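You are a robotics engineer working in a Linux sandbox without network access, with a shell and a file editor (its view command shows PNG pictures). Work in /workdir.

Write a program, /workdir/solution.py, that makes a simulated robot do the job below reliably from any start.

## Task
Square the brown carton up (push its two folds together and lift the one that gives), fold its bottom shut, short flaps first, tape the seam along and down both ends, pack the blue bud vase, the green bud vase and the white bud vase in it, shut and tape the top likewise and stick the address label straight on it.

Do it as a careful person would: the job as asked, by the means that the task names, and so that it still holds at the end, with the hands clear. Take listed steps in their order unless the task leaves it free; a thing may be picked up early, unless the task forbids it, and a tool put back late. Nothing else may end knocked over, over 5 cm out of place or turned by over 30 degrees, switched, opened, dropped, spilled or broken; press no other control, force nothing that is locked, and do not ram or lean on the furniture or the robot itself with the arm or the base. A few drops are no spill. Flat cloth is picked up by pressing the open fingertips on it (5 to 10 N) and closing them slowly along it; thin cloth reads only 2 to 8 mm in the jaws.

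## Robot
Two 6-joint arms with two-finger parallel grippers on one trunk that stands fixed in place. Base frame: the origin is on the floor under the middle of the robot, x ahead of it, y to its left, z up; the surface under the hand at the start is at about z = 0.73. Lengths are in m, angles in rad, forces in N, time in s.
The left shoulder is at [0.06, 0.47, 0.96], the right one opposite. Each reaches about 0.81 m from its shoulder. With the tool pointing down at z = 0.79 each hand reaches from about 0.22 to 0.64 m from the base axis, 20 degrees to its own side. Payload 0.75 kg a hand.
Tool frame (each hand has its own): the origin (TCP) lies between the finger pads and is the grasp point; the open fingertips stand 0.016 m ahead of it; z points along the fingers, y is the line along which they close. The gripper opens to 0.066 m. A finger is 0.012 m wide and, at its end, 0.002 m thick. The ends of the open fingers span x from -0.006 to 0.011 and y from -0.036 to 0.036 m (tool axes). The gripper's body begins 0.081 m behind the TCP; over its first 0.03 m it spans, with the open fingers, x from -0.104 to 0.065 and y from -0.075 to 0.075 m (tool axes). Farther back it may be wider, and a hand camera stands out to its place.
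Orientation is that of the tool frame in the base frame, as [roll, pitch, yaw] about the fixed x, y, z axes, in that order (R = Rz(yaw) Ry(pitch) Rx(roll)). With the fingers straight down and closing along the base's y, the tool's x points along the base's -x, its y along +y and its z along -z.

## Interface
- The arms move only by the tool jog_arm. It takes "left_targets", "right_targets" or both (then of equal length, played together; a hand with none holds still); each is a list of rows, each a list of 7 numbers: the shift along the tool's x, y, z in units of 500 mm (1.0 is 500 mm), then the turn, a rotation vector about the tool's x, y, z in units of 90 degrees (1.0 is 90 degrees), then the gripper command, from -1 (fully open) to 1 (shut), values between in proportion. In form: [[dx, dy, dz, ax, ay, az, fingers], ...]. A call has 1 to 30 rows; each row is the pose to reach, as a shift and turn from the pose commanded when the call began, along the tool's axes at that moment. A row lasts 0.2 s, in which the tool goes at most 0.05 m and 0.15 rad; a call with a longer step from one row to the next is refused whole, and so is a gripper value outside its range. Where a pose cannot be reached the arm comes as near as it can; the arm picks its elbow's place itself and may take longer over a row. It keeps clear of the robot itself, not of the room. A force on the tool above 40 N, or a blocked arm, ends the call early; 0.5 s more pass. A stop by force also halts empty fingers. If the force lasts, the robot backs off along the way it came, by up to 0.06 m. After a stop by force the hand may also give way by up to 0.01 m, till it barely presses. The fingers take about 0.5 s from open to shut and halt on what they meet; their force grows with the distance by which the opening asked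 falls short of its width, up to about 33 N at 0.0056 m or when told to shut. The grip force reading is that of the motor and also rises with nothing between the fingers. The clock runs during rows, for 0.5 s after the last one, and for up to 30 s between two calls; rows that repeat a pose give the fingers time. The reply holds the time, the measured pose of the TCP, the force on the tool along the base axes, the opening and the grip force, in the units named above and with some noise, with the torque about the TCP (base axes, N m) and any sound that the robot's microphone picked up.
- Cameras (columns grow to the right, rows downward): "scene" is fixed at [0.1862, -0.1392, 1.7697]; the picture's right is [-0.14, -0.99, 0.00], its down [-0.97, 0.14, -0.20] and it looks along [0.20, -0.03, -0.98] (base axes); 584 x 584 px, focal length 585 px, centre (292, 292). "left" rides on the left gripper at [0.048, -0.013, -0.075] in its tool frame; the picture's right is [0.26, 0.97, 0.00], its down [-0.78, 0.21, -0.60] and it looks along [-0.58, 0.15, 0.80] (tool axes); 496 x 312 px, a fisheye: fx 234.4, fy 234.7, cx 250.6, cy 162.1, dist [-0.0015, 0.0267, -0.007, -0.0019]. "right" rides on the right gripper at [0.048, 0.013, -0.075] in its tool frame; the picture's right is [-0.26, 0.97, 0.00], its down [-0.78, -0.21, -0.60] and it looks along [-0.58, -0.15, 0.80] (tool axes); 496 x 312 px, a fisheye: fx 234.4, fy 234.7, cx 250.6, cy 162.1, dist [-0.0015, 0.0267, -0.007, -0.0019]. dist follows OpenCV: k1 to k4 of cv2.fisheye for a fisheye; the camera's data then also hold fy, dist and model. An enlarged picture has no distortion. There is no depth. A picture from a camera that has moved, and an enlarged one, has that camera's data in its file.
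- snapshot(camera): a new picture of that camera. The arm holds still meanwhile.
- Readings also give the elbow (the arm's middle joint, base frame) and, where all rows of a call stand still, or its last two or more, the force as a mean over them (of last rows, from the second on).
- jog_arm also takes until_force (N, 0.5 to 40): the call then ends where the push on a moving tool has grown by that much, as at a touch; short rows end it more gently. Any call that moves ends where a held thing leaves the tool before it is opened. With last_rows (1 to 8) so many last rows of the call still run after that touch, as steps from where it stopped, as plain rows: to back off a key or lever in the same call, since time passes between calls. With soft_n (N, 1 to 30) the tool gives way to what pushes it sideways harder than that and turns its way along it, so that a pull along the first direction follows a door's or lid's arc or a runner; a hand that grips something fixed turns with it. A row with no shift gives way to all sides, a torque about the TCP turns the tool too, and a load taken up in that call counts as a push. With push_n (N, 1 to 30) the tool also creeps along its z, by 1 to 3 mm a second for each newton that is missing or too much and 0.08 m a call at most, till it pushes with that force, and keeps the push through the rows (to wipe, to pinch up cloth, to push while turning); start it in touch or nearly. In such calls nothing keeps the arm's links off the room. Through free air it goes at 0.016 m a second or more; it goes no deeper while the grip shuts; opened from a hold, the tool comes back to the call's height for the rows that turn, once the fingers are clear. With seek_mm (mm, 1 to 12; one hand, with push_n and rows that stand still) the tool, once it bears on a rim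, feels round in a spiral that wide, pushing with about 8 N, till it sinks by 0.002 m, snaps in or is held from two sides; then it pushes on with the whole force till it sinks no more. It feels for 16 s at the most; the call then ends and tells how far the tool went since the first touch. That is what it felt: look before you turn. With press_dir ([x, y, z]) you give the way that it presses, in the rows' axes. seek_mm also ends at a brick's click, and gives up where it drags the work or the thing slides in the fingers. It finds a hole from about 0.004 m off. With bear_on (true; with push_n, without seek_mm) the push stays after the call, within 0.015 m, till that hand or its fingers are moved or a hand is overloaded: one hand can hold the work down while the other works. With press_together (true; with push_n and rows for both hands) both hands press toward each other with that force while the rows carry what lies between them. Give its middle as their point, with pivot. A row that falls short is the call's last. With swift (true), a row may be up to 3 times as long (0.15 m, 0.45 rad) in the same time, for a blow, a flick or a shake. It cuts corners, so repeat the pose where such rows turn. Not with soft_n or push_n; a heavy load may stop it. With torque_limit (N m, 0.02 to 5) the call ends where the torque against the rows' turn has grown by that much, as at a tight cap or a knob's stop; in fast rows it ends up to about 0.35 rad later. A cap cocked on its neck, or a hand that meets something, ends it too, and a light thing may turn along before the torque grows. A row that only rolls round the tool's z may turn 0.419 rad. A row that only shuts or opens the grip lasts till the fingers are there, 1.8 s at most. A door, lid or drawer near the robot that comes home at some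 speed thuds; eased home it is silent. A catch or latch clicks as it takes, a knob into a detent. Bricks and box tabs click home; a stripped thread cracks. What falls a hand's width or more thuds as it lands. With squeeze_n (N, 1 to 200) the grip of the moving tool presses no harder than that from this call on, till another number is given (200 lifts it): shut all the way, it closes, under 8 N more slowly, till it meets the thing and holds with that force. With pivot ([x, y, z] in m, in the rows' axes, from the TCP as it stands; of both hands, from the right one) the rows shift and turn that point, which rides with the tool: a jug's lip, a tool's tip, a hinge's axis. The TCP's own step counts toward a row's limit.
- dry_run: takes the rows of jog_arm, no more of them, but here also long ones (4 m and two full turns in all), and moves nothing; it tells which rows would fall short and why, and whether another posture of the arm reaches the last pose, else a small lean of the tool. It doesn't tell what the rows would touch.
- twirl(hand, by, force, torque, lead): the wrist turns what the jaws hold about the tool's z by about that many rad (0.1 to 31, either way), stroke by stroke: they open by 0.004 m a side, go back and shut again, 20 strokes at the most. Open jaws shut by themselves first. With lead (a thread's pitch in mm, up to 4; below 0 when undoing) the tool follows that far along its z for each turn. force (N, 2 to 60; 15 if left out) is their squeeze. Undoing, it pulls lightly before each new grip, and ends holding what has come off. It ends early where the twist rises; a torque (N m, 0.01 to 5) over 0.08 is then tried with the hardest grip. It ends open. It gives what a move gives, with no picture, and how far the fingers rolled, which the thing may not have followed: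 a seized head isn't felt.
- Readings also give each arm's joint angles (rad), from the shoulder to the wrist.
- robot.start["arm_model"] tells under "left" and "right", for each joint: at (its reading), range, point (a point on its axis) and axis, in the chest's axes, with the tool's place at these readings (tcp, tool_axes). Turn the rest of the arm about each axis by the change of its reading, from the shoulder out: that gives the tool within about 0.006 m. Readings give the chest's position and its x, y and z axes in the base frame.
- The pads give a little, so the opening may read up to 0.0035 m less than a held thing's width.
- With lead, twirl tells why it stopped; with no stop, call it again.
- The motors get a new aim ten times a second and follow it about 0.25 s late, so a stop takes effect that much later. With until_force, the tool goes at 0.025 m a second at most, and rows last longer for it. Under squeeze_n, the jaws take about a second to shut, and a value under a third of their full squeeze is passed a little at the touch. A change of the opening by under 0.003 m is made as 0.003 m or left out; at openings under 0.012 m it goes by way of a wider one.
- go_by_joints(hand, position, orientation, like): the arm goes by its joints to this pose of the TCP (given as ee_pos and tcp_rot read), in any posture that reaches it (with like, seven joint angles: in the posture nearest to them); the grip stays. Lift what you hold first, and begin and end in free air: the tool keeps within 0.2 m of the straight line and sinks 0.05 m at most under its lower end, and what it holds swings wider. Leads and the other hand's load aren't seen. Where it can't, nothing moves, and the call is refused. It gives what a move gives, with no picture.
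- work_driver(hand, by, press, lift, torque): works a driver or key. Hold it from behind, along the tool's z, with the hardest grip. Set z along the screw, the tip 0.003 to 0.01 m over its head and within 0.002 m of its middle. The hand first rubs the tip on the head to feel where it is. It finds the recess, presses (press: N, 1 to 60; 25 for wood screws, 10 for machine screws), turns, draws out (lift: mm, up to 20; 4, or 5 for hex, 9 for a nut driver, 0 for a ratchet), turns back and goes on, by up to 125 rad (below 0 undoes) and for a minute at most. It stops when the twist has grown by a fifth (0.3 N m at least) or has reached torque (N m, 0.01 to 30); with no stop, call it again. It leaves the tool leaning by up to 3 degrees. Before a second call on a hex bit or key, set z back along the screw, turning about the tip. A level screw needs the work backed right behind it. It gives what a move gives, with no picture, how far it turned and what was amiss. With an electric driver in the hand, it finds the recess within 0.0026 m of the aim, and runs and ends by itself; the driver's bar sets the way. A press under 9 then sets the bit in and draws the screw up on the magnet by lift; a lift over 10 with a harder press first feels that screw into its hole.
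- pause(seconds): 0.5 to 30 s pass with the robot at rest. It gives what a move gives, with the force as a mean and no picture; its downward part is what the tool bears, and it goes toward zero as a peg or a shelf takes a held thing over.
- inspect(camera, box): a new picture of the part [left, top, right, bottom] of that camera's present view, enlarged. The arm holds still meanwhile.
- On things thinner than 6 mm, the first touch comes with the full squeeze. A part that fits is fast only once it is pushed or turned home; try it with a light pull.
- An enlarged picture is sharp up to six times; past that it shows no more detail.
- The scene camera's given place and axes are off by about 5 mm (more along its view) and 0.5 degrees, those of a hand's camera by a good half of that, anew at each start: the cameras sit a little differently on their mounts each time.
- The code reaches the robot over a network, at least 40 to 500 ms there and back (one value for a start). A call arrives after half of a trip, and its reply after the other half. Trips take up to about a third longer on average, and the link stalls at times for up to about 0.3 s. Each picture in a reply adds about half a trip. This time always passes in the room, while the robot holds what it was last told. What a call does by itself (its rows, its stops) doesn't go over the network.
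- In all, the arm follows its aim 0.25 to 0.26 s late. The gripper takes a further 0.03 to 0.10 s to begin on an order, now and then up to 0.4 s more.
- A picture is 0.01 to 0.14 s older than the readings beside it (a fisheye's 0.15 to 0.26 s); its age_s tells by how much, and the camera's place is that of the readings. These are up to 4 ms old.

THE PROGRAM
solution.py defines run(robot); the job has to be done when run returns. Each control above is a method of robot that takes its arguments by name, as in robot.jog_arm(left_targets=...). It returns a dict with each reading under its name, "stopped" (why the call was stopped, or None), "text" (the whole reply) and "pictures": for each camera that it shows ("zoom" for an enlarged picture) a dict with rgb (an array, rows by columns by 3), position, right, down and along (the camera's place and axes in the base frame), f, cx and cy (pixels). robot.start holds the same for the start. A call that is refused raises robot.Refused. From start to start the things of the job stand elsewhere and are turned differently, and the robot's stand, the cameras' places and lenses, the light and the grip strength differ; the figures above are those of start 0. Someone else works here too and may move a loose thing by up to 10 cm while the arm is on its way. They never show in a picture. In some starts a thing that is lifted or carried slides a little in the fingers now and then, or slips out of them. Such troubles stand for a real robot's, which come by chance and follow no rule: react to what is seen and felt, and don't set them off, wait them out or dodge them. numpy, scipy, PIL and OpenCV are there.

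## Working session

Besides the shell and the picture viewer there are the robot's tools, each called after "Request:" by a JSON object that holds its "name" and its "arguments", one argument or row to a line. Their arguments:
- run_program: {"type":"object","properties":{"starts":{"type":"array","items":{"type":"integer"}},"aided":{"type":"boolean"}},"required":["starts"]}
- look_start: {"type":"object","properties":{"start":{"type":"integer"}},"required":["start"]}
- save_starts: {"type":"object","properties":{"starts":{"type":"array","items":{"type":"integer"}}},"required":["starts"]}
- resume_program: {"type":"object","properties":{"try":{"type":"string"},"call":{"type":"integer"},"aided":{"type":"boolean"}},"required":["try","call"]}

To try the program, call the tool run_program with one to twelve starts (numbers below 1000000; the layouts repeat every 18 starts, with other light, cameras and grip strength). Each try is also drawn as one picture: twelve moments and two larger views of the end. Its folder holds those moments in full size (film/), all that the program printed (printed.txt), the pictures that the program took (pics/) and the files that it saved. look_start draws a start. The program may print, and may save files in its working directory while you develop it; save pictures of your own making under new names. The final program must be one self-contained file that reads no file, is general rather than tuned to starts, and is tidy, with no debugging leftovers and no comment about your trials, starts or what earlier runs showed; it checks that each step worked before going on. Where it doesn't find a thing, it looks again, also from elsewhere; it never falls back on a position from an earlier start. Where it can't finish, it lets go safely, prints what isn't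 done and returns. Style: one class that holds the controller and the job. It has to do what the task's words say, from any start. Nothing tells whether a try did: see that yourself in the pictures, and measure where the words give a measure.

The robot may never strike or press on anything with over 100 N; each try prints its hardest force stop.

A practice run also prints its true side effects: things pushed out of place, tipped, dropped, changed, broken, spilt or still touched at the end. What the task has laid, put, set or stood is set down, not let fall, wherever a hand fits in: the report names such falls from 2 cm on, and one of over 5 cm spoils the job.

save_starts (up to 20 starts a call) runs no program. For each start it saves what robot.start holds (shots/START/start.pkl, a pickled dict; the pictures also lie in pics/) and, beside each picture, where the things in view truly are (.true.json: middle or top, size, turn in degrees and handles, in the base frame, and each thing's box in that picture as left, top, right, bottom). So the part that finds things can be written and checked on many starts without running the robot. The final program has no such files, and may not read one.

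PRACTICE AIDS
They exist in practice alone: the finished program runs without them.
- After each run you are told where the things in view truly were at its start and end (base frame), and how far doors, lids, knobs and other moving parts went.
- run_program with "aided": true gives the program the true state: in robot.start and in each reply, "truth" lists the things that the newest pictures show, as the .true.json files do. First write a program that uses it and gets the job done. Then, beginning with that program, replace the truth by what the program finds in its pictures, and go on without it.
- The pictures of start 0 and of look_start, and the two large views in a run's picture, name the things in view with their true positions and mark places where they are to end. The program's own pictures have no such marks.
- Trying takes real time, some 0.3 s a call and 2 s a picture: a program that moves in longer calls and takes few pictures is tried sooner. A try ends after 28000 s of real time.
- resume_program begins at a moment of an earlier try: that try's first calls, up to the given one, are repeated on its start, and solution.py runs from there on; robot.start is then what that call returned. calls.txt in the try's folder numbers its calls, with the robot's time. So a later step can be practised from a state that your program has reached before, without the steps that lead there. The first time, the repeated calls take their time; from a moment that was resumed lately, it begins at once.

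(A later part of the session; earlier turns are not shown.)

```bash
cd /workdir/src && sed -n 1,300p 8_stages.py
```

```text
    # ------------------------------------------------------------ squaring the carton

    def survey(self):
        self.measure_flat(6)
        self.find_vases(COLOURS)
        self.find_label()
        self.park('left')
        self.find_gun()
        self.blocks.pop('unknown', None)
        self.board_home = self.board[:2]
        self.edge = min(np.vstack(flat_shape(self.tube[:3]) + board_shape(self.board))[:, 0].min(), 0.295)

    def make_room(self):
        """Where the vases crowd the carton, slides their board a little to the left; never out of its place."""
        flat = skewed(self.tube, FLAT_SKEW)[:3]
        sides = [(toward(self.board[2] + k * np.pi / 2), BOARD_HALF[k % 2]) for k in range(4)]
        way, half = max(sides, key=lambda side: side[0][1])
        slide = BOARD_SLIDE - norm(self.board[:2] - self.board_home)
        stand = self.obstacles(('carton', 'board', *COLOURS))
        slid = [(shifted(T, way * slide), size) for name in ('board', *COLOURS) for T, size in self.blocks[name]]
        margin = plan_squaring(flat, self.obstacles(['carton']))[1]
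        if slide < 0.005 or margin > 0.018 or spare(board_shape(self.board)[0] + way * slide, stand) < 0.005:
            return
        if plan_squaring(flat, stand + slid)[1] < margin + 0.002:
            return

        def pusher(travel, height):
            return tip_at([*self.board[:2], TABLE + height] + way * (travel - half), tool(bearing(way), 58), -0.001)

        self.reach('right', [pusher(-0.02, 0.08), pusher(slide, 0)], WIDE)
        self.settle(0.015, right=pusher(-0.015, 0.03))
        self.settle(0.01, right=pusher(-0.012, 0.009))
        self.glide(0.005, right=pusher(slide - 0.002, 0.009))
        self.glide(0.01, right=[pusher(slide - 0.012, 0.012), pusher(-0.005, 0.1)])
        self.park('right')
        self.find_vases(COLOURS)
        self.note('slid', slide, self.board[:2] - self.board_home)  # dev
        self.park('left')

    def drag_flat(self):
        """Slides the flat carton to where both hands have room to square it."""
        for tries in range(6):
            flat, blocks = skewed(self.tube, FLAT_SKEW)[:3], self.obstacles(['carton'])
            site, margin = plan_squaring(flat, blocks)
            self.note('margin', min(squaring_margins(flat, flat, blocks)), margin)  # dev
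            if min(squaring_margins(flat, flat, blocks)) > min(margin - 0.003 - 0.0015 * tries, 0.015):
                return
            top = 2 * HALF_W * np.sin(self.tube[3])
            self.reach('right', [dragging(flat, top + 0.065), dragging(flat, 0), dragging(site, 0)], WIDE)
            self.settle(0.015, right=dragging(flat, top + 0.03))
            if self.lies_still():
                self.settle(0.01, right=dragging(flat, top + 0.015))
                self.glide(0.004, right=[dragging(flat, 0.0095), (dragging(flat, 0.0095), -6 * Z)])
                self.glide(0.009, right=dragging_way(flat, site))
                self.glide(0.01, right=[dragging(site, 0.0095), dragging(site, top + 0.06)])
                self.note_tube(skewed(site, self.tube[3]))
            self.measure_tube()
            self.note('dragged', flat * [1000, 1000, 1 / DEG], site * [1000, 1000, 1 / DEG], (self.tube[:3] - site) * [1000, 1000, 1 / DEG])  # dev
        raise Trouble('the flat carton could not be brought within reach')

    def open_carton(self):
        """Pushes the two folds together, lifts the right one and bends the carton past square, since it springs back."""
        G, skew, blocks = floor_frame(self.tube), min(self.tube[3] / DEG, 86), self.obstacles(['carton'])
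        roll = max((-90, 90), key=lambda each: leeway('left', backstop_way(G, each), 0, blocks))
        left, right = G, G

        def hands(stop, lift):
            return dict(left=left @ backstop(roll, *stop), right=right @ lifter(*lift))

        def arc(*span):
            angles = np.maximum(np.linspace(*span), skew)
            return dict(left=carry(left, [holding(roll, a) for a in angles]),
                        right=carry(right, [(raising(a), raising_push(a)) for a in angles]))

        def tips():
            return tip_of(self.at('left'), 0.002), tip_of(self.at('right'), 0.002, -WIDE / 2)

        self.reach('left', backstop_way(G, roll), 0)
        self.reach('right', [G @ T for T in [lifter(0.242, 0.1)] + OPENING_POSES], WIDE)
        self.settle(0.015, **hands((-0.112, 0.04), (0.242, 0.04)))
        if not self.lies_still():
            raise Trouble('the flat carton has been moved')
        self.settle(0.015, **hands((-0.112, 0.015), (0.242, 0.015)))
        self.glide(0.005, **hands((-0.112, -0.004), (0.242, -0.004)))
        left, right = (level(*G[:2, 3], tip[2], self.tube[2]) for tip in tips())
        u, _, height = tip_of(raising(skew), 0.002, -WIDE / 2)
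        self.settle(0.01, **hands((-0.115, 0.03), (u + 0.027, height + 0.02)))
        self.settle(0.005, **hands((-0.113, 0.015), (u + 0.022, height + 0.01)))
        self.settle(0.004, **hands((-0.109, 0.0035), (u + 0.012, height + 0.001)))
        self.glide(0.004, **hands((-0.1015, 0.002), (u, height)))
        self.note('touch', apply(inverse(left), tips()[0]), apply(inverse(right), tips()[1]))  # dev
        self.lifted = True
        self.glide(0.004, **arc(2, 2, 1))
        self.glide(0.006, **arc(4, 36, 9))
        self.note('36', apply(inverse(left), tips()[0]), apply(inverse(right), tips()[1]), norm(np.subtract(*tips())))  # dev
        if skew < 30 and abs(norm(np.subtract(*tips())) - 0.315) > 0.009:
            self.glide(0.006, **arc(32, 2, 6))
            self.glide(0.01, **hands((-0.112, 0.004), (0.242, 0.01)))
            raise Trouble('the fold did not give')
        self.glide(0.01, **arc(42, 90, 11))
        self.note_tube(skewed(self.tube, np.pi / 2))
        self.glide(right=carry(right, [(T, raising_push(90)) for T in (raising(90, 87), bending(90))]))
        self.glide(0.02, left=[left @ backstop(roll, *spot) for spot in ((-0.113, 0.035, 46), (-0.13, 0.11, 50), (-0.26, 0.17))])
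        self.glide(0.01, right=carry(right, [(bending(a), raising_push(a)) for a in range(95, 136, 5)]))
        self.wait(25)
        self.glide(0.01, right=[(right @ bending(a), -Z * (a - 85) / 6) for a in range(130, 89, -5)] + [right @ bending(90, 0.05)])

    def stand_carton(self, site):
        """Takes the lying carton by the upper flap on the robot's side and stands it on its other end."""
        ways = [standing_way(self.tube, standing(site, self.upright), roll) for roll in (-90, 90)]
        way = max(ways, key=lambda each: leeway('right', filled(each), 0, BODY))
        self.reach('right', way, WIDE)
        self.settle(right=way[1])
        self.glide(0.012, right=way[2:4])
        self.fingers('right', 0)
        self.note('pinch', self.opening['right'], [leeway('right', filled(each), 0, BODY) for each in ways])  # dev
        self.glide(0.02, right=way[4:7])
        self.fingers('right', 0.033)
        self.glide(right=way[7])
        self.note_box(site, 0, 0)

    # ------------------------------------------------------------ shutting the flaps

    def bring(self, waypoints, opening=0):
        """Brings both hands to the start of their ways in the carton's frame, coming from above. Gives that frame."""
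        frame = standing(self.box, self.upright)
        for side, way in waypoints.items():
            self.reach(side, carry(frame, [raised(way[0], 0.06)] + way), opening)
        self.settle(0.02, **{side: carry(frame, [raised(way[0], 0.03)]) for side, way in waypoints.items()})
        frame = self.follow_box()
        self.settle(0.01, **{side: carry(frame, [split(way[0])[0]]) for side, way in waypoints.items()})
        return frame

    def both(self, frame, step, waypoint, *spans):
        """Glides both hands through a waypoint function's values for each of the arguments in spans."""
        self.glide(step, **{side: carry(frame, [waypoint(side, *np.atleast_1d(each)) for each in spans]) for side in SIDES})

    def lift_off(self, *sides, height=0.07):
        self.glide(**{side: shifted(self.goal(side), height * Z) for side in sides or SIDES})

    def spread_flaps(self):
        """Bends the long flaps outward, since the short ones cannot pass them where they lean in."""
        leans = {'left': self.box[4 + BACK] / DEG, 'right': self.box[4 + FRONT] / DEG}
        frame = self.bring({side: [spreading(side, leans[side] + 18), spreading(side, -28)] for side in SIDES}, STRADDLE)
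        self.glide(0.006, **{side: carry(frame, [spreading(side, leans[side])]) for side in SIDES})
        self.both(frame, 0.006, spreading, -14, -28)
        self.rep('spread')  # dev
        self.wait(6)
        self.both(frame, 0.008, spreading, -14, 9)
        self.lift_off()
        self.note_box(self.box, 0, -7)

    def tuck(self, frame, flap):
        """Bends a short flap far down with one finger; the other one, outside the wall, keeps the carton from sliding."""
        self.glide(grips={'right': 0.052}, right=carry(frame, [tucking(flap, 0.07, -0.055, 0, 0.052)]))
        self.settle(0.01, right=carry(frame, [tucking(flap, 0.067, -0.035, 0, 0.052)]))
        self.glide(0.006, right=carry(frame, [tucking(flap, 0.066, 0, 3, 0.052), tucking(flap, 0.066, 0.008, 5, 0.052)]))
        self.glide(0.005, {'right': 0.04}, right=carry(frame, [tucking(flap, 0.066, 0.033, 7, 0.04)]))
        self.rep('tuck')  # dev
        self.wait(20)
        self.glide(0.006, {'right': 0.06}, right=carry(frame, [tucking(flap, 0.054, 0.012, 2, 0.06)]))
        self.glide(0.015, right=carry(frame, [tucking(flap, 0.054, -0.055, 0, 0.06)]))

    def fold_short_flaps(self):
        """Folds both short flaps in together, then bends each far down, so that it springs back only to level."""
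        frame = self.bring({side: WORK_POSES[side][side == 'left'] for side in SIDES})
        self.both(frame, 0.008, folding_short, *np.linspace(0, 103, 12))
        self.rep('short')  # dev
        self.wait(4)
        self.glide(0.01, right=carry(frame, [folding_short('right', a)[0] for a in (85, 70, 55, 40)]))
        self.tuck(frame, FAR)
        self.glide(0.01, left=carry(frame, [folding_short('left', a)[0] for a in (85, 70, 55, 40)]))
        self.glide(left=shifted(self.goal('left'), frame[:3, :3] @ [0.1, -0.03, 0.05]))
        self.tuck(self.follow_box([70, self.box[4 + FRONT] / DEG, 86, self.box[4 + BACK] / DEG]), NEAR)
        self.lift_off('right')
        self.note_box(self.box, 88, -5)

    def fold_long_flaps(self):
        """Folds both long flaps in together and leaves the left hand holding them down."""
        start = min(self.box[4 + FRONT], self.box[4 + BACK], 0) / DEG
        frame = self.bring({side: [folding_long(side, start, 0.015), folding_long(side, 90)] for side in SIDES})
        self.both(frame, 0.008, folding_long, *np.linspace(start, 90, 11))
        self.rep('long')  # dev
        self.wait(6)
        self.glide(left=carry(frame, [holding_down(0, 0, 8), holding_down(0, -10, 8)]))
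        self.glide(0.004, {'left': TWO_TIPS}, left=carry(frame, [holding_down(TWO_TIPS, -10, 8)]))
        self.glide(left=carry(frame, [holding_down(TWO_TIPS, 0, 10)]))
        self.rep('two')  # dev
        self.glide(left=carry(frame, [holding_down(TWO_TIPS, 0, 18)]), right=carry(frame, [folding_long('right', 90)[0]]))
        self.glide(right=shifted(self.goal('right'), frame[:3, :3] @ [0, 0.05, 0.07]))
        self.rep('held')  # dev
        self.note_box(self.box, 90, 90)

    # ------------------------------------------------------------ taping

    def hold_gun(self, grasp):
        self.hold('right', 'gun', 0.4, [-0.11, 0.04, 0], GUN_POINTS, grasp)

    @property
    def grasp(self):
        return self.load['right'].grasp

    def gun_way(self, place, grasp):
        """Postures from above the lying gun down to its handle. The hand may come a little askew, for its wrist's sake."""
        ways = []
        for skew in np.array([0, 4, -4, 8, -8]) * DEG:
            T = level(*place[:2], GUN_Z, place[2]) @ grasp
            T[:3, :3] = spin(2, skew) @ T[:3, :3]
            qs = easiest('right', [raised(T, height) for height in (0.12, 0.08, 0.04, 0)])
            ways += [] if qs is None else [(min(ease(qs), 0.1) - 0.2 * abs(skew), qs)]
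        if not ways:
            raise Trouble('the tape gun is out of reach')
        return max(ways, key=lambda way: way[0])[1]

    def take_gun(self):
        for _ in range(3):
            self.find_gun()
            qs = self.gun_way(self.gun, GUN_GRASP)
            self.travel('right', qs[0], GUN_OPENING)
            self.note('gun q', qs[0], qs[-1], ease(qs))  # dev
            self.settle(0.02, right=forward('right', qs[2]))
            gun, share, hits = refine(self.true(self.snapshot('right')), 'red', gun_shape, self.gun, [0.005, 0.005, 0.03], (0.008, 0.004))
            self.note('gun near', (gun - self.gun) * [1000, 1000, 1 / DEG], share, hits)  # dev
            if share > 0.5 and hits > 8:
                break
            self.glide(right=forward('right', qs[0]))
        else:
            raise Trouble('the tape gun does not keep still')
        self.settle(0.01, right=forward('right', qs[3]))
        self.fingers('right', 0)
        self.note('handle', self.opening['right'])  # dev
        self.hold_gun(GUN_GRASP)
        self.glide(0.012, right=forward('right', qs[0]))
        self.measure_grasp()

    def put_gun(self):
        """Lays the gun back. Where it has tipped in the fingers, its nose lands first and the table tips it back."""
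        qs = self.gun_way(self.gun, pose(self.grasp[:3, 3], GUN_GRASP[:3, :3]))
        high, near, _, down = forward('right', qs)
        self.travel('right', qs[0])
        self.settle(0.02, right=near)
        self.glide(0.005, right=[down, (down, -3 * Z)])
        self.rep('laid')  # dev
        self.let_go('right', GUN_OPENING)
        self.glide(right=high)
        self.blocks['gun'] = gun_blocks(self.gun)

    def measure_grasp(self):
        """Finds with the hand's camera how the gun sits in the fingers."""
        view, hand, within = self.true(self.snapshot('right')), self.at('right'), inverse(self.grasp)
        slip, share, _ = refine(view, 'red', lambda p: placed(hand @ twist(p) @ within, GUN_RED), np.zeros(6),
                                [0.01, 0.002, 0.01, 0.02, 0.2, 0.02], (0.02, 0.012, 0.006, 0.003))
        self.note('slip', slip[:3] * 1000, slip[3:] / DEG, share)  # dev
        if share < 0.5 or not 0.017 < self.opening['right'] < 0.028:
            raise Trouble('the tape gun is not in the fingers as it should be')
        self.hold_gun(self.grasp @ inverse(twist(slip)))

    def run_gun(self, step, *spots):
        """Leads the roller through spots: x, height and the handle's angle, then the push along the seam and down."""
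        frame, self.heard = standing(self.box, self.upright), []
        waypoints = [(gun_at(*spot[:3]) @ self.grasp, np.array([spot[3], 0, -spot[4]]) if spot[3:] else NO_PUSH) for spot in spots]
        self.glide(step, right=carry(frame, waypoints))
        self.note('gun', np.array(spots[-1]), (inverse(frame) @ self.at('right') @ inverse(self.grasp))[:3, 3] - LONG_H * Z, self.heard)  # dev
        return ' '.join(self.heard)

    def start_tape(self):
        """Presses the tape's end on the far wall, till the roll is heard to unwind, and takes the roller over the edge."""
        clear, touch = -ROLLER_OUT - 0.009, -ROLLER_OUT
        self.run_gun(0.02, (clear - 0.015, 0, 108), (clear - 0.005, -0.03, 108))
        for height, force in ((-0.029, 6), (-0.025, 7), (-0.021, 9)):
            if 'rip' in self.run_gun(0.005, (clear, height, 108), (touch, height, 108), (touch, height, 108, force, 3)):
                break
        else:
            raise Trouble('the tape did not stick to the wall')
        self.run_gun(0.005, (clear, height, 108), (clear, -0.008, 108), (touch, -0.008, 108), (touch, -0.008, 108, 6, 3))
        self.run_gun(0.005, (clear, -0.008, 108))
        self.run_gun(0.008, (clear, ROLLER_UP + 0.011, 100), (-0.09, ROLLER_UP + 0.011, 88), (-0.09, ROLLER_UP + 0.003, 85))

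    def roll_tape(self, height, stretch):
        """Rolls lightly along the top and presses at each place, which also tells how high the top is. Gives that height."""
        for x, degrees in stretch:
            for force in (6, 8, 10):
                heard = self.run_gun(0.008, (x, height, degrees, 2, 3), (x, height, degrees, (6 - force) / np.tan(degrees * DEG), force))
                roller = inverse(standing(self.box, self.upright)) @ self.at('right') @ inverse(self.grasp)
                height = np.clip(roller[2, 3] - LONG_H + 0.0005, ROLLER_UP - 0.009, ROLLER_UP + 0.009)
                heard += self.run_gun(0.008, (x, height, degrees, 2, 3))
                if 'snap' in heard:
                    raise Trouble('the tape has torn')
                if 'rip' in heard:
                    break
        return height

    def end_tape(self):
        """Presses the tape on the near wall, from the edge down, and tears it off."""
        clear, touch = ROLLER_OUT + 0.008, ROLLER_OUT
        for force in (7, 10, 13):
            if 'rip' in self.run_gun(0.006, (clear, -0.011, 32), (touch, -0.011, 32), (touch, -0.011, 32, -force, 3)):
                break
        for height in (-0.023, -0.032):
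            self.run_gun(0.006, (touch, height + 0.01, 31), (clear, height + 0.005, 31), (clear, height, 30))
```

```bash
cd /workdir/src && sed -n 300,510p 8_stages.py; cat 9_job.py
```

```text
            self.run_gun(0.006, (touch, height + 0.01, 31), (clear, height + 0.005, 31), (clear, height, 30))
            self.run_gun(0.006, (touch, height, 30), (touch, height, 30, -force - 1, 3))
        self.run_gun(0.012, (clear, -0.034, 30), (0.19, 0.0365, 45))

    def tape_is_on(self):
        """Looks at the seam and at both end walls, to see whether the tape stands out from the card all along them."""
        frame = standing(self.box, self.upright)

        def taped(view, spots):
            view = self.true(view)[0]
            middle, *sides = (np.log(colours_at(view, apply(frame, spots + y * Y))) for y in (0.012, -0.04, 0.04))
            return np.mean(np.minimum(*(norm(middle - side) for side in sides)) > 0.1) > 0.85

        self.park()
        found = [taped(self.zoom(frame[:3, 3], 0.16), grid(np.linspace(-0.092, 0.092, 30), [0], [LONG_H]))]
        for side in SIDES:
            leg = grid([-SIGN[side] * (HALF_L + CARD)], [0], LONG_H - np.linspace(0.008, 0.03, 8))
            views = self.tour(side, apply(frame, leg[4]), 0.2, 2, (55, 70, 85, 100), -SIGN[side] * frame[:3, 0])
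            found.append(any(taped(view, leg) for view in views))
            self.park(side)
        self.note('tape', found)  # dev
        return all(found)

    def tape_seam(self):
        """Runs the gun up the far wall, along the seam and down the near wall, while the left hand holds the carton."""
        frame = standing(self.box, self.upright)
        self.reach('right', [frame @ T @ self.grasp for T in TAPE_WAY])
        self.measure_grasp()
        self.start_tape()
        self.measure_grasp()
        height = self.roll_tape(ROLLER_UP - 0.001, [(-0.09, 85), (-0.05, 85), (-0.01, 85)])
        self.measure_grasp()
        self.glide(left=carry(frame, [holding_down(TWO_TIPS, 0, 0, 0.025)]))
        self.glide(0.02, {'left': 0}, left=carry(frame, [holding_aside(-0.05, 0.025)]))
        self.glide(0.008, left=carry(frame, [holding_aside(-0.05), holding_aside(-0.05, 0, 14)]))
        self.rep('aside')  # dev
        height = self.roll_tape(height, [(0.022, 82), (0.054, 70), (0.083, 59)])
        self.measure_grasp()
        self.run_gun(0.006, (0.095, height, 55, 2, 3), (0.1, height + 0.008, 50), (ROLLER_OUT + 0.008, height + 0.002, 40))
        self.glide(0.008, left=carry(frame, [holding_aside(*spot) for spot in ((-0.05,), (-0.05, 0.012), (-0.024, 0.012), (-0.024,))]))
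        self.glide(left=carry(frame, [holding_aside(-0.024, 0, 18), holding_aside(-0.024, 0, 18, 3)]))
        self.rep('in')  # dev
        self.end_tape()
        self.rep('ended')  # dev
        self.glide(left=carry(frame, [holding_aside(-0.024), holding_aside(-0.03, 0.02), holding_aside(-0.15, 0.08)]))
        self.glide(right=carry(frame, [gun_at(0.12, 0.06, 70, 0.03) @ self.grasp]))
        self.measure_grasp()

    # ------------------------------------------------------------ moving the standing carton

    def clamp(self, y, z, site):
        """Clamps the carton by its end walls and slides it to a site. Gives its frame there."""
        frame = self.bring({side: [clamping(side, y, z, 0.014), clamping(side, y, z)] for side in SIDES})
        self.both(frame, 0.004, clamping, (y, z), (y, z, 0, CLAMP))
        frames = [standing(place, self.upright) for place in np.linspace(self.box[:3], site, 6)]
        self.glide(0.008, **{side: [carry(each, [clamping(side, y, z, 0, CLAMP)])[0] for each in frames] for side in SIDES})
        self.box[:3] = site
        self.note_carton(box_shape(self.box, self.upright), self.box)
        return frames[-1]

    def shove(self):
        """Brings the carton back to its site where it has strayed from it."""
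        if norm(self.box[:2] - self.site[:2]) > 0.012 or abs(self.box[2] - self.site[2]) > 5 * DEG:
            z = 0.005 if self.upright else -0.022
            self.both(self.clamp(0, z, self.site), 0.012, clamping, (0, z), (0, z, 0.02), (0, z + 0.1, 0.025))
            self.find_box()

    def lay_down(self):
        """Lifts the carton by two spots near its front wall, so that it turns between the fingertips onto its back wall."""
        frame = self.clamp(0.043, -0.005, self.site)
        self.both(frame, 0.005, clamping, (0.03, 0.028, 0, CLAMP), (0.005, 0.044, 0, CLAMP))
        self.wait(1)
        self.both(frame, 0.005, clamping, (-0.005, 0.035, 0, CLAMP), (-0.027, 0, 0, CLAMP))
        self.both(frame, 0.008, clamping, (-0.027, 0), (-0.027, 0, 0.02), (-0.02, 0.08, 0.025))
        self.upright = True
        self.note_tube([*apply(frame, -0.032 * Y)[:2], self.site[2] - np.pi, np.pi / 2])

    # ------------------------------------------------------------ packing

    def look_at_vase(self, side, colour):
        """Measures a vase with the camera of the hand that is about to take it."""
        foot = seek_vase(self.true(self.snapshot(side)), colour, self.vases[colour], 0.02, self.ground, 0.002)
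        if foot is None:
            raise Trouble(f'the {colour} vase has been moved')
        self.note('vase', colour, (foot - self.vases[colour]) * 1000)  # dev
        self.note_vase(colour, foot)

    def take_vase(self, side, colour, heading, pitch):
        def hand(back):
            return vase_frame(self.vases[colour], heading) @ on_neck(pitch, back)

        self.reach(side, [hand(0.06), hand(0)], NECK_OPENING)
        self.look_at_vase(side, colour)
        self.settle(0.012, **{side: hand(0.027)})
        self.look_at_vase(side, colour)
        self.settle(0.006, **{side: [hand(0.018), hand(0)]})
        self.fingers(side, 0, 20)
        self.note('neck', self.opening[side])  # dev
        self.hold(side, colour, 0.1, 0.03 * Z, VASE_POINTS, on_neck(pitch))
        self.glide(0.01, **{side: raised(hand(0), 0.035)})
        self.check_vase(side)

    def check_vase(self, side):
        if not 0.016 < self.opening[side] < 0.026:
            self.let_go(side, NECK_OPENING)
            raise Trouble('a vase is not in the fingers')

    def set_vase_down(self, side, foot):
        colour, grasp = self.load[side].name, self.load[side].grasp
        pitch = -np.arcsin(grasp[2, 2]) / DEG
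        down = vase_frame(foot, best_hold(side, foot, (pitch,), self.obstacles())[0][0]) @ grasp
        self.reach(side, [raised(down, 0.035), down])
        self.check_vase(side)
        self.settle(0.01, **{side: raised(down, 0.012)})
        self.glide(0.004, **{side: raised(down, -0.002)})
        self.let_go(side, NECK_OPENING)
        self.lift_off(side)
        self.note_vase(colour, foot)

    def relay(self, colour, pitches):
        """Has the left hand bring a vase within the right one's reach."""
        foot, blocks = self.vases[colour], self.obstacles([colour])
        (heading, pitch), _ = best_hold('left', foot, (80, 70, 60), blocks)
        spot, margin = plan_relay(foot, pitch, pitches, self.blocks['board'][0], self.edge, blocks)
        self.note('relay', spot, margin)  # dev
        if margin < 0:
            raise Trouble(f'there is no room to hand the {colour} vase on')
        self.take_vase('left', colour, heading, pitch)
        self.set_vase_down('left', spot)
        self.park('left')

    def pack_vase(self, colour):
        slot = SLOTS[COLOURS.index(colour)]
        (heading, pitch), margin = best_hold('right', self.vases[colour], slot[2], self.obstacles([colour]))
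        if margin < 0.01:
            self.relay(colour, slot[2])
            (heading, pitch), _ = best_hold('right', self.vases[colour], slot[2], self.obstacles([colour]))
        self.take_vase('right', colour, heading, pitch)

        def way(skew):
            return [standing(self.box, True) @ T @ on_neck(pitch) for T in packing_way(slot, skew)]

        skew = max((0, -5, 5, -10, 10), key=lambda each: min(ease(easiest('right', way(each))), 0.15) - 0.002 * abs(each))
        self.reach('right', way(skew))
        self.check_vase('right')
        self.follow_box()
        self.settle(0.012, right=way(skew)[1:3])
        self.glide(0.005, right=way(skew)[3:])
        self.rep('down')  # dev
        self.let_go('right', 0.036)
        self.glide(0.01, right=[raised(way(skew)[-1], 0.02), shifted(way(skew)[2], -0.01 * standing(self.box, True)[:3, 0] * np.sign(slot[0][0]))])
        self.lift_off('right', height=0.08)

    # ------------------------------------------------------------ the label

    def label_hold(self):
        """The skew with which the left hand takes the label and the pitch with which it lays it on."""
        def margins(hold):
            yield 0.02 - 0.0001 * sum(hold) + 0.0036
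            yield leeway('left', carry(level(*self.label[:2], LABEL_Z, self.label[2]), peeling_way(hold[0])), LABEL_OPENING,
                         self.obstacles(['feeder']) + [TABLE_BLOCK])
            yield leeway('left', carry(standing(self.box, True) @ LABEL_PLACE, sticking_way(*hold)), 0, self.obstacles(['carton']))

        return best_of(itertools.product((0, 15, 30, 45), (36, 48)), margins)[0]

    def take_label(self, skew):
        way = [level(*self.label[:2], LABEL_Z, self.label[2]) @ T for T in peeling_way(skew)]
        self.reach('left', way, LABEL_OPENING)
        self.settle(0.01, left=way[1])
        self.glide(0.002, {'left': 0}, left=way[2])
        self.fingers('left', 0)
        self.rep('shut')  # dev
        self.glide(0.006, left=way[3:])
        self.hold('left', 'label', 0, 0 * Z, held_label_shape([LABEL_HALF[0], 0, 0, 35 * DEG, 0])[0], on_label(skew, 28, 35))

    def lay_label(self, skew, pitch):
        """Holds the label over its place, corrects by what the cameras see, lays it down and has the right hand press it."""
        place = standing(self.box, True) @ LABEL_PLACE
        self.reach('left', [place @ T for T in sticking_way(skew, pitch)])
        place = aim = self.follow_box() @ LABEL_PLACE
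        self.settle(0.01, left=aim @ on_label(skew, pitch, pitch + 7, 0, 0.01))
        end = apply(place, LABEL_HALF * X)
        views = self.true(self.zoom(end, 0.12), *self.tour('right', end, 0.2, 1, (50, 65), unit(place[:3, 0] + Z)))
        guess = [*end[:2], bearing(place[:3, 0]), (pitch + 7) * DEG, end[2] + 0.01]
        found, share, _ = refine(views, 'paper', held_label_shape, guess, [0.01, 0.01, 0.1, 0.1, 0.003], (0.015, 0.008, 0.004, 0.003))
        self.note('label', (found - guess) * [1000, 1000, 1 / DEG, 1 / DEG, 1000], share)  # dev
        if share < 0.4:
            raise Trouble('the label is not in the fingers')
        aim = level(*end, guess[2]) @ inverse(level(*found[:2], end[2], found[2])) @ aim
        self.reach('right', carry(place, [pressing(0.034, 0, 0.05), pressing(-0.04, 0)]), 0)
        way = [aim @ T for T in sticking_way(skew, pitch)]
        self.settle(0.004, left=raised(way[1], 0.01))
        self.glide(0.004, left=way[1:5])
        self.press(place, [(0.036, 0), (0.01, 0)])
        self.glide(0.01, right=carry(place, [pressing(0.01, 0, 0.006), pressing(0.01, 0), pressing(0.01, 0, 0, 7)]))
        self.let_go('left', 0.008)
        self.glide(0.004, left=way[5])
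        self.glide(left=raised(shifted(way[5], -0.04 * way[5][:3, 2]), 0.04))
        self.glide(0.01, right=carry(place, [pressing(0.01, 0), pressing(0.01, 0, 0.03)]))
        self.park('left')
        self.press(place, itertools.product((-0.024, -0.043, 0, 0.022, 0.043), (0, -0.021, 0.021)))
        self.lift_off('right')

    def press(self, frame, spots):
        for x, y in spots:
            self.glide(0.012, right=carry(frame, [pressing(x, y, 0.012), pressing(x, y), pressing(x, y, 0, 7), pressing(x, y, 0, 7),
                                                  pressing(x, y), pressing(x, y, 0.012)]))

    # ------------------------------------------------------------ the job

    def square(self):
        if 'squaring' in self.begun:
            self.measure_tube()
        self.begun.add('squaring')
        if abs(self.tube[3] - np.pi / 2) > 8 * DEG:
            self.make_room()
            self.make_room()
            self.drag_flat()
            self.open_carton()
            self.find_tube()
        if abs(self.tube[3] - np.pi / 2) > 8 * DEG:
            raise Trouble('the carton is not square')

    def stand(self):
        self.site = plan_work(self.obstacles(['carton']), self.edge)[0]
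        self.note('site', self.site, np.array(list(work_margins(self.site, self.obstacles(['carton']), self.edge))))  # dev
        self.stand_carton(self.site)
        self.find_box()

    def place_box(self):
        self.find_box()
        self.shove()

    def spread(self):
        self.place_box()
        if max(self.box[4 + FRONT], self.box[4 + BACK]) > -6 * DEG:
            self.spread_flaps()

    def shut_short(self):
        self.place_box()
        self.fold_short_flaps()
        self.find_box()
        if min(self.box[4 + NEAR], self.box[4 + FAR]) < 76 * DEG:
            raise Trouble('a short flap stands too high')

    def shut_and_tape(self):
        self.place_box()
        self.fold_long_flaps()
        self.take_gun()
        self.tape_seam()
        self.put_gun()
        if not self.tape_is_on():
            raise Trouble('the tape does not cover the seam and both ends')

    def turn(self):
        self.find_box()
        self.lay_down()
        self.find_tube()
        self.stand_carton(self.site)
        self.find_box()

    def pack(self, colour):
        self.place_box()
        self.find_vases(COLOURS[COLOURS.index(colour):])
        self.park()
        self.pack_vase(colour)

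    def stick_label(self):
        self.place_box()
        self.find_label()
        skew, pitch = self.label_hold()
        self.note('hold', skew, pitch)  # dev
        self.take_label(skew)
        self.lay_label(skew, pitch)
        self.park()

    def recover(self):
        """Takes the hands clear of the work and puts back what they hold."""
        for side in ('right', 'left'):
            now = self.goal(side)
            back = shifted(now, -0.04 * now[:3, 2] * (now[2, 2] > -0.77 and not self.load[side].name))
            for rise in (0.09, 0.05, 0.02) if now[2, 3] < 0.97 else ():
                try:
                    self.glide(0.015, **{side: [back, raised(back, rise)]})
                    break
                except Trouble:
                    continue
        for side in SIDES:
            if self.load[side].name == 'gun':
                self.put_gun()
            elif self.load[side].name in COLOURS:
                self.set_vase_down(side, self.vases[self.load[side].name])
        self.park()

    def attempt(self, name, step):
        """Does a step, and again after trouble. Tells whether it got done."""
        for _ in range(3):
            try:
                step()
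                return True
            except (Trouble, self.robot.Refused) as trouble:
                print(f'Trouble with {name}: {trouble}.')
                with suppress(Trouble, self.robot.Refused):
                    self.recover()
        return False

    def steps(self):
        def shutting(end):
            return [(f'folding the short {end} flaps', self.shut_short), (f'shutting and taping the {end}', self.shut_and_tape)]

        return [('looking round', self.survey), ('squaring the carton', self.square), ('standing the carton', self.stand),
                ('spreading the bottom flaps', self.spread), *shutting('bottom'), ('turning the carton over', self.turn),
                ('spreading the top flaps', self.spread),
                *[(f'packing the {colour} vase', partial(self.pack, colour)) for colour in COLOURS],
                *shutting('top'), ('sticking the label on', self.stick_label)]

    def work(self, first=0):
        steps = self.steps()
        for k, (name, step) in list(enumerate(steps))[first:]:
            if not self.attempt(name, step):
                print('Not done: ' + ', '.join(name for name, _ in steps[k:]) + '.')
                return
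        print('The carton is packed, taped and labelled.')
```

```bash
cd /workdir/src && cat dev.py x/tape2.py x/all.py mk.sh ed.py; cat ../dev/lg.sh; diff ../src_bak3/8_stages.py 8_stages.py | sed -n '/tape_seam/,$p' | head -5; grep -n "def end_tape" -A50 ../src_bak3/8_stages.py | head -80; grep -n "def holding_down" -A6 ../src_bak3/5_moves.py
```

```text
# ================================================================ development only
import pickle, time, traceback, builtins
LOG = open('log.txt', 'w', buffering=1)
def print(*a, loud=False):
    builtins.print(*a, file=LOG)
    if loud or globals().get('LOUD'): builtins.print(*a)
np.set_printoptions(precision=3, suppress=True, linewidth=200)


def true_box(things):
    A, B = [], []
    side = {'left': (-0.10175, 0, 0.0445), 'right': (0.10175, 0, 0.0445), 'front': (0, 0.06675, 0.048), 'back': (0, -0.06675, 0.048)}
    for t in things:
        w = t['name'].split()
        if w[:2] != ['brown', 'carton'] or w[-1] == 'inside': continue
        x, y, h = side['front' if len(w) == 2 else w[2]]
        if w[-1] == 'flap': A.append([x, y, h if w[3] == 'top' else -h]); B.append(t['pivot'])
        else: A.append([x, y, 0]); B.append(t['centre'])
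    if len(A) < 3: return None
    A, B = np.array(A), np.array(B); R = Rotation.align_vectors(B - B.mean(0), A - A.mean(0))[0].as_matrix()
    return pose(B.mean(0) - R @ A.mean(0), R)


def true_gun(things, guess):
    g = [t for t in things if t['name'] == 'red tape gun']
    if not g: return None
    g = g[0]
    def T(v): return pose(guess[:3, 3] + v[:3], Rotation.from_rotvec(v[3:]).as_matrix() @ guess[:3, :3])
    def f(v):
        G = T(v); x = G[:3, 0]
        r = [G[:3] @ [-0.1415, 0.051, 0, 1] - g['centre'], G[:3] @ [-0.2345, 0.0335, 0, 1] - g['handles'][0], [0.1 * (np.arccos(G[2, 2]) - g['tilt'] * DEG)], 0.002 * v[3:], [0.1 * (x[1] * np.cos(g['yaw'] * DEG) - x[0] * np.sin(g['yaw'] * DEG))]]
        r.append([0.5 * (np.abs(G[2, :3]) @ [0.307, 0.125, 0.058] - g['foot_top_z'][1] + g['foot_top_z'][0])])
        return np.concatenate(r)
    return T(min((least_squares(f, np.r_[0, 0, 0, guess[:3, 1] * a]) for a in (0.01, 0.3, -0.3)), key=lambda r: r.cost).x)


class Spy:
    """Passes calls on to the robot and keeps the last reply, the truth and the time."""
    def __init__(self, robot):
        self.inner, self.start, self.Refused = robot, robot.start, robot.Refused
        self.things, self.known, self.time, self.calls, self.last = [], {}, 0, 0, robot.start
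    def __getattr__(self, name):
        def call(**k):
            try: r = getattr(self.inner, name)(**k)
            except self.Refused as e:
                print('   refused', name, str(e)[:120]); raise
            self.calls += 1; self.time = r.get('time', self.time)
            if 'left_ee_pos' in r: self.last = r
            if r.get('truth'):
                self.things = r['truth']
                for t in r['truth']: self.known[t['name']] = t
            extra = [l[:150] for l in r['text'].split('\n') if l and ('reach' in l or not l.startswith(('left', 'right', 'time', 'chest', 'stops so far', 'heard: rip')))]
            if extra and name in ('jog_arm', 'go_by_joints'): print('   >>', self.calls, extra)
            return r
        return call


class Dev(Packer):
    def __init__(self, robot, state=None):
        self.shots = []; self.tag = ''; self.log = []
        super().__init__(Spy(robot))
        if state:
            d = pickle.load(open('/workdir/runs/' + state + '.pkl', 'rb')); self.robot.calls = d.pop('calls'); self.robot.known = d.pop('known')
            d['order'] = {s: Order(*o) for s, o in d['order'].items()}
            d['load'] = {s: Load(*o) for s, o in d['load'].items()}
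            self.__dict__.update(d)
            if self.leads['left'][1, 1] > 0.011: self.leads = {side: np.zeros((2, 6)) for side in SIDES}
            if 'STOOD' in globals(): self.__dict__.update(STOOD)
    def developed(self, picture, camera):
        v = super().developed(picture, camera)
        self.shots.append(dict({k: x for k, x in v.items() if k != 'maps'}, call=self.robot.calls, truth=self.robot.things, tag=self.tag, errors=self.errors.copy(), white=np.median(self.whites[camera], axis=0) if self.whites[camera] else np.ones(3), qs=dict(self.q)))
        return v
    def play(self, orders, *a, **k):
        super().play(orders, *a, **k); self.jot(orders, 'jog')
    def send_by_joints(self, side, order):
        r = super().send_by_joints(side, order); self.jot([side], 'joints'); return r
    def jot(self, sides, how):
        r = self.robot.last
        self.log += [(s, how, self.q[s].copy(), tuple(self.order[s]), np.r_[r[s + '_force'], r[s + '_wrist_torque']], self.tag, self.load[s].mass) for s in sides]
    def mark(self, name):
        self.wait(0.5)
        d = {k: v for k, v in self.__dict__.items() if k not in ('robot', 'shots', 'sightings', 'log') and not callable(v)}
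        d['order'] = {s: tuple(o) for s, o in self.order.items()}; d['load'] = {s: tuple(o) for s, o in self.load.items()}; d['calls'] = self.robot.calls; d['known'] = self.robot.known
        d['sightings'] = [({k: x for k, x in v.items() if k not in ('maps', 'rgb')}, k, e) for v, k, e in self.sightings]
        pickle.dump(d, open(name + '.pkl', 'wb')); print('MARK', name, 'call', self.robot.calls, 't', self.robot.time)
    def note(self, *what): print('  ', *what)
    def attempt(self, name, step):
        self.tag = name; self.count = getattr(self, 'count', -1) + 1; self.mark('m%d' % self.count); print('STEP', self.count, name)
        try: return super().attempt(name, step)
        finally:
            self.see('after'); self.vrep()
            if self.box is not None and 'label' in name: self.lab('label')
    def recover(self):
        print('TROUBLE', self.count, 'call', self.robot.calls, traceback.format_exc().strip().split('\n')[-1][-90:], loud=True); print(traceback.format_exc()[-900:]); self.rep(); self.see('trouble', half=0.4)
        print('  things', [(t['name'], t['centre'], t.get('tilt')) for t in self.robot.things if 'carton' not in t['name']])
        try: return super().recover()
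        except Exception: print('IN RECOVER', traceback.format_exc()[-500:]); raise
    def save(self):
        pickle.dump(dict(shots=self.shots, errors=self.errors, known=self.robot.known, log=self.log), open('shots.pkl', 'wb'))
    def flaps(self):
        return ' '.join(''.join(w[0] for w in t['name'].split()[2:]) + '=%.1f' % t['now'] for t in sorted(self.robot.things, key=lambda t: t['name']) if 'now' in t)
    def grasp_from_truth(self):
        G0 = self.at('right') @ inverse(self.grasp); G = true_gun(self.robot.things, G0); B = true_box(self.robot.things)
        if G is None or B is None: return print('   gun unseen')
        G = shifted(G, standing(self.box, self.upright)[:3, 3] - B[:3, 3]) if not hasattr(self, 'gauge') else shifted(G, self.gauge)
        D = inverse(G0) @ G
        print('    gun slip', np.round(rotation_vector(D[:3, :3]) / DEG, 1), np.round(D[:3, 3] * 1000), 'roller', apply(inverse(standing(self.box, self.upright)), G[:3, 3]) - LONG_H * Z, self.opening['right'], len(self.heard), self.heard[-1:])
        return G
    def lab(self, tag):
        self.zoom(standing(self.box, True)[:3, 3] + 0.05 * Z, 0.12); B = true_box(self.robot.things)
        for t in self.robot.things:
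            if t['name'] == 'address label' and B is not None:
                B = B @ pose(0 * Z, spin(2, np.pi * (B[:3, 0] @ toward(self.box[2]) < 0)))
                print('   ', tag, np.round(1000 * (apply(inverse(B), t['centre']) - (LONG_H + CARD / 2) * Z), 1), 'yaw %.1f' % ((t['yaw'] - bearing(B[:3, 0]) / DEG) % 180 - 90), t['tilt'], t['foot_top_z'], 'box', B[:2, 3], round(bearing(B[:3, 0]) / DEG, 1))
    def vrep(self):
        B = true_box(self.robot.things)
        if B is not None and self.box is not None:
            if B[2, 2] < 0: return
            B = B @ pose(0 * Z, spin(2, np.pi * (B[:3, 0] @ toward(self.box[2]) < 0)))
            print('    vases', *[(np.round(1000 * (apply(inverse(B), t['centre']) + (LONG_H - CARD / 2 - 0.035) * Z)).astype(int).tolist(), t['tilt']) for t in self.robot.things if t['name'] == 'bud vase'])
    def rep(self, tag=''):
        r = self.robot.last
        print(' ', tag, *[f"{s[0]} {tip_of(self.at(s))} e{np.round((self.at(s) - self.goal(s))[:3, 3] * 1000).astype(int)} F{np.round(r[s + '_force']).astype(int)}" for s in SIDES])
    def see(self, tag='', at=(0.39, -0.2, 0.82), half=0.22):
        self.tag = tag; self.zoom(np.array(at), half); B = true_box(self.robot.things)
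        print(f' [{self.robot.time:.0f}] {tag}:', self.flaps(), '' if B is None else f'box {B[:3, 3]} yaw {bearing(B[:3, 0]) / DEG:.1f} z {B[:3, 2].round(2)}')
        return B


def run(robot):
    job = Dev(robot, globals().get('STATE'))
    t0 = time.time()
    try: experiment(job)
    except Exception: print(traceback.format_exc()[-600:], loud=True)
    finally: job.save(); print('end', job.robot.time, 'calls', job.robot.calls, 'real %.0f' % (time.time() - t0), 'step', getattr(job, 'count', None), loud=True)



STATE='096_start3013/m5'
def rel(J,tag):
    F=standing(J.box,J.upright); J.tag=tag; J.zoom(F[:3,3]+0.05*Z,0.14); B=true_box(J.robot.things)
    if B is None: return print('    unseen')
    if B[2,2]<0: B=B@pose(0*Z,spin(0,np.pi))
    if B[:3,0]@F[:3,0]<0: B=B@pose(0*Z,spin(2,np.pi))
    D=inverse(F)@B
    print('     BOX',tag,(D[:3,3]*1000).round(),(rotation_vector(D[:3,:3])/DEG).round(1),'L',(apply(inverse(F),tip_of(J.at('left')))*1000).round(),J.flaps()[:0])
def experiment(J):
    rep,run_gun=J.rep,J.run_gun
    J.rep=lambda tag='':(rep(tag),rel(J,tag))
    def rg(step,*spots):
        r=run_gun(step,*spots)
        if spots[-1][0]>0.08 or spots[-1][0]==-0.01: rel(J,'gun')
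        return r
    J.run_gun=rg
    glide=J.glide
    def gl(*a,**k):
        glide(*a,**k)
        if 'left' in k and J.load['right'].name: rel(J,'left')
    J.glide=gl
    J.place_box(); J.fold_long_flaps(); J.take_gun(); J.mark('gun'); J.tape_seam()

def experiment(J):
    J.work()
#!/bin/bash
# mk.sh [dev file]: builds solution.py (final when no argument)
cd /workdir/src; cat [0-9]_*.py > lib.py
if [ -n "$1" ]; then cat lib.py dev.py "$1" > ../solution.py; else cat lib.py main.py | grep -v '# dev$' > ../solution.py; fi
python3 -m py_compile ../solution.py
def sub(f,a,b,n=1):
    s=open(f).read(); assert s.count(a)>=1,(f,a); assert n!=1 or s.count(a)==1,('many',f,a); open(f,'w').write(s.replace(a,b))
def between(f,start,end,new):
    s=open(f).read(); i=s.index(start); j=s.index(end,i+1) if end else len(s); open(f,'w').write(s[:i]+new+s[j:])
#!/bin/bash
# lg.sh run [grep -v pattern]: compact log
grep -v -E "^ +(File|~|\^|self\.|return|try:|step\(|raise|for |Traceback)|^Traceback|^$|^   gun \[|${2:-zzzz}" /workdir/runs/$1/log.txt | cut -c1-${W:-210}
287:    def end_tape(self, height):
288-        """Takes the roller over the near edge, rolls the tape down the wall and tears it off."""
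289-        clear, touch = ROLLER_OUT + 0.008, ROLLER_OUT
290-        self.run_gun(0.006, (0.095, height, 55, 2, 3), (0.1, height + 0.008, 50), (clear, height + 0.002, 40), (clear, -0.011, 32))
291-        for force in (8, 11, 14):
292-            if 'rip' in self.run_gun(0.006, (touch, -0.011, 32), (touch, -0.011, 32, -force, 3)):
293-                break
294-        self.run_gun(0.005, (touch, -0.034, 30, -force, 5), (touch, -0.034, 30, -force - 2, 4))
295-        self.run_gun(0.012, (clear, -0.036, 30), (0.19, 0.0365, 45))
296-
297-    def tape_is_on(self):
298-        """Looks at the seam and at both end walls, to see whether the tape stands out from the card all along them."""
299-        frame = standing(self.box, self.upright)
300-
301-        def taped(view, spots):
302-            view = self.true(view)[0]
303-            middle, *sides = (np.log(colours_at(view, apply(frame, spots + y * Y))) for y in (0.012, -0.04, 0.04))
304-            return np.mean(np.minimum(*(norm(middle - side) for side in sides)) > 0.1) > 0.85
305-
306-        self.park()
307-        found = [taped(self.zoom(frame[:3, 3], 0.16), grid(np.linspace(-0.092, 0.092, 30), [0], [LONG_H]))]
308-        for side in SIDES:
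309-            leg = grid([-SIGN[side] * (HALF_L + CARD)], [0], LONG_H - np.linspace(0.008, 0.03, 8))
310-            views = self.tour(side, apply(frame, leg[4]), 0.2, 2, (55, 70, 85, 100), -SIGN[side] * frame[:3, 0])
311-            found.append(any(taped(view, leg) for view in views))
312-            self.park(side)
313-        self.note('tape', found)  # dev
314-        return all(found)
315-
316-    def tape_seam(self):
317-        """Runs the gun up the far wall, along the seam and down the near wall, while the left hand holds the carton."""
318-        frame = standing(self.box, self.upright)
319-        self.reach('right', [frame @ T @ self.grasp for T in TAPE_WAY])
320-        self.measure_grasp()
321-        self.start_tape(); self.measure_grasp()
322-        height = self.roll_tape(ROLLER_UP - 0.001, [(-0.09, 85), (-0.05, 85), (-0.01, 85)])
323-        self.measure_grasp()
324-        self.glide(left=carry(frame, [holding_down(TWO_TIPS, 0, 0, gap=0.02)]))
325-        self.glide(0.01, {'left': 0.02}, left=carry(frame, [holding_down(0.02, 0, 0, -0.057, 0.02)]))
326-        self.glide(0.008, left=carry(frame, [holding_down(0.02, 0, force, -0.057) for force in (0, 14)]))
327-        self.rep('aside')  # dev
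328-        height = self.roll_tape(height, [(0.022, 82), (0.054, 70), (0.083, 59)])
329-        self.measure_grasp()
330-        self.end_tape(height)
331-        self.glide(left=carry(frame, [holding_down(0.02, 0, 0, -0.057, 0.02), holding_down(0.02, 0, 0, -0.15, 0.08)]))
332-        self.glide(right=carry(frame, [gun_at(0.12, 0.06, 70, 0.03) @ self.grasp]))
333-        self.measure_grasp()
334-
335-    # ------------------------------------------------------------ moving the standing carton
336-
337-    def clamp(self, y, z, site):
206:def holding_down(opening, roll, force, y=-0.017, gap=0.0):
207-    """The left hand with one fingertip on the shut back flap; opened and rolled level, the other is on the front flap."""
208-    return tip_at([0.02, y, LONG_H + CARD / 2 + gap], tool(135 * DEG, 40, roll), 0.007, opening / 2), -Z * force
209-
210-
211-def clamping(side, y, z, gap=0.0, force=0):
212-    """A shut hand on an end wall."""
```

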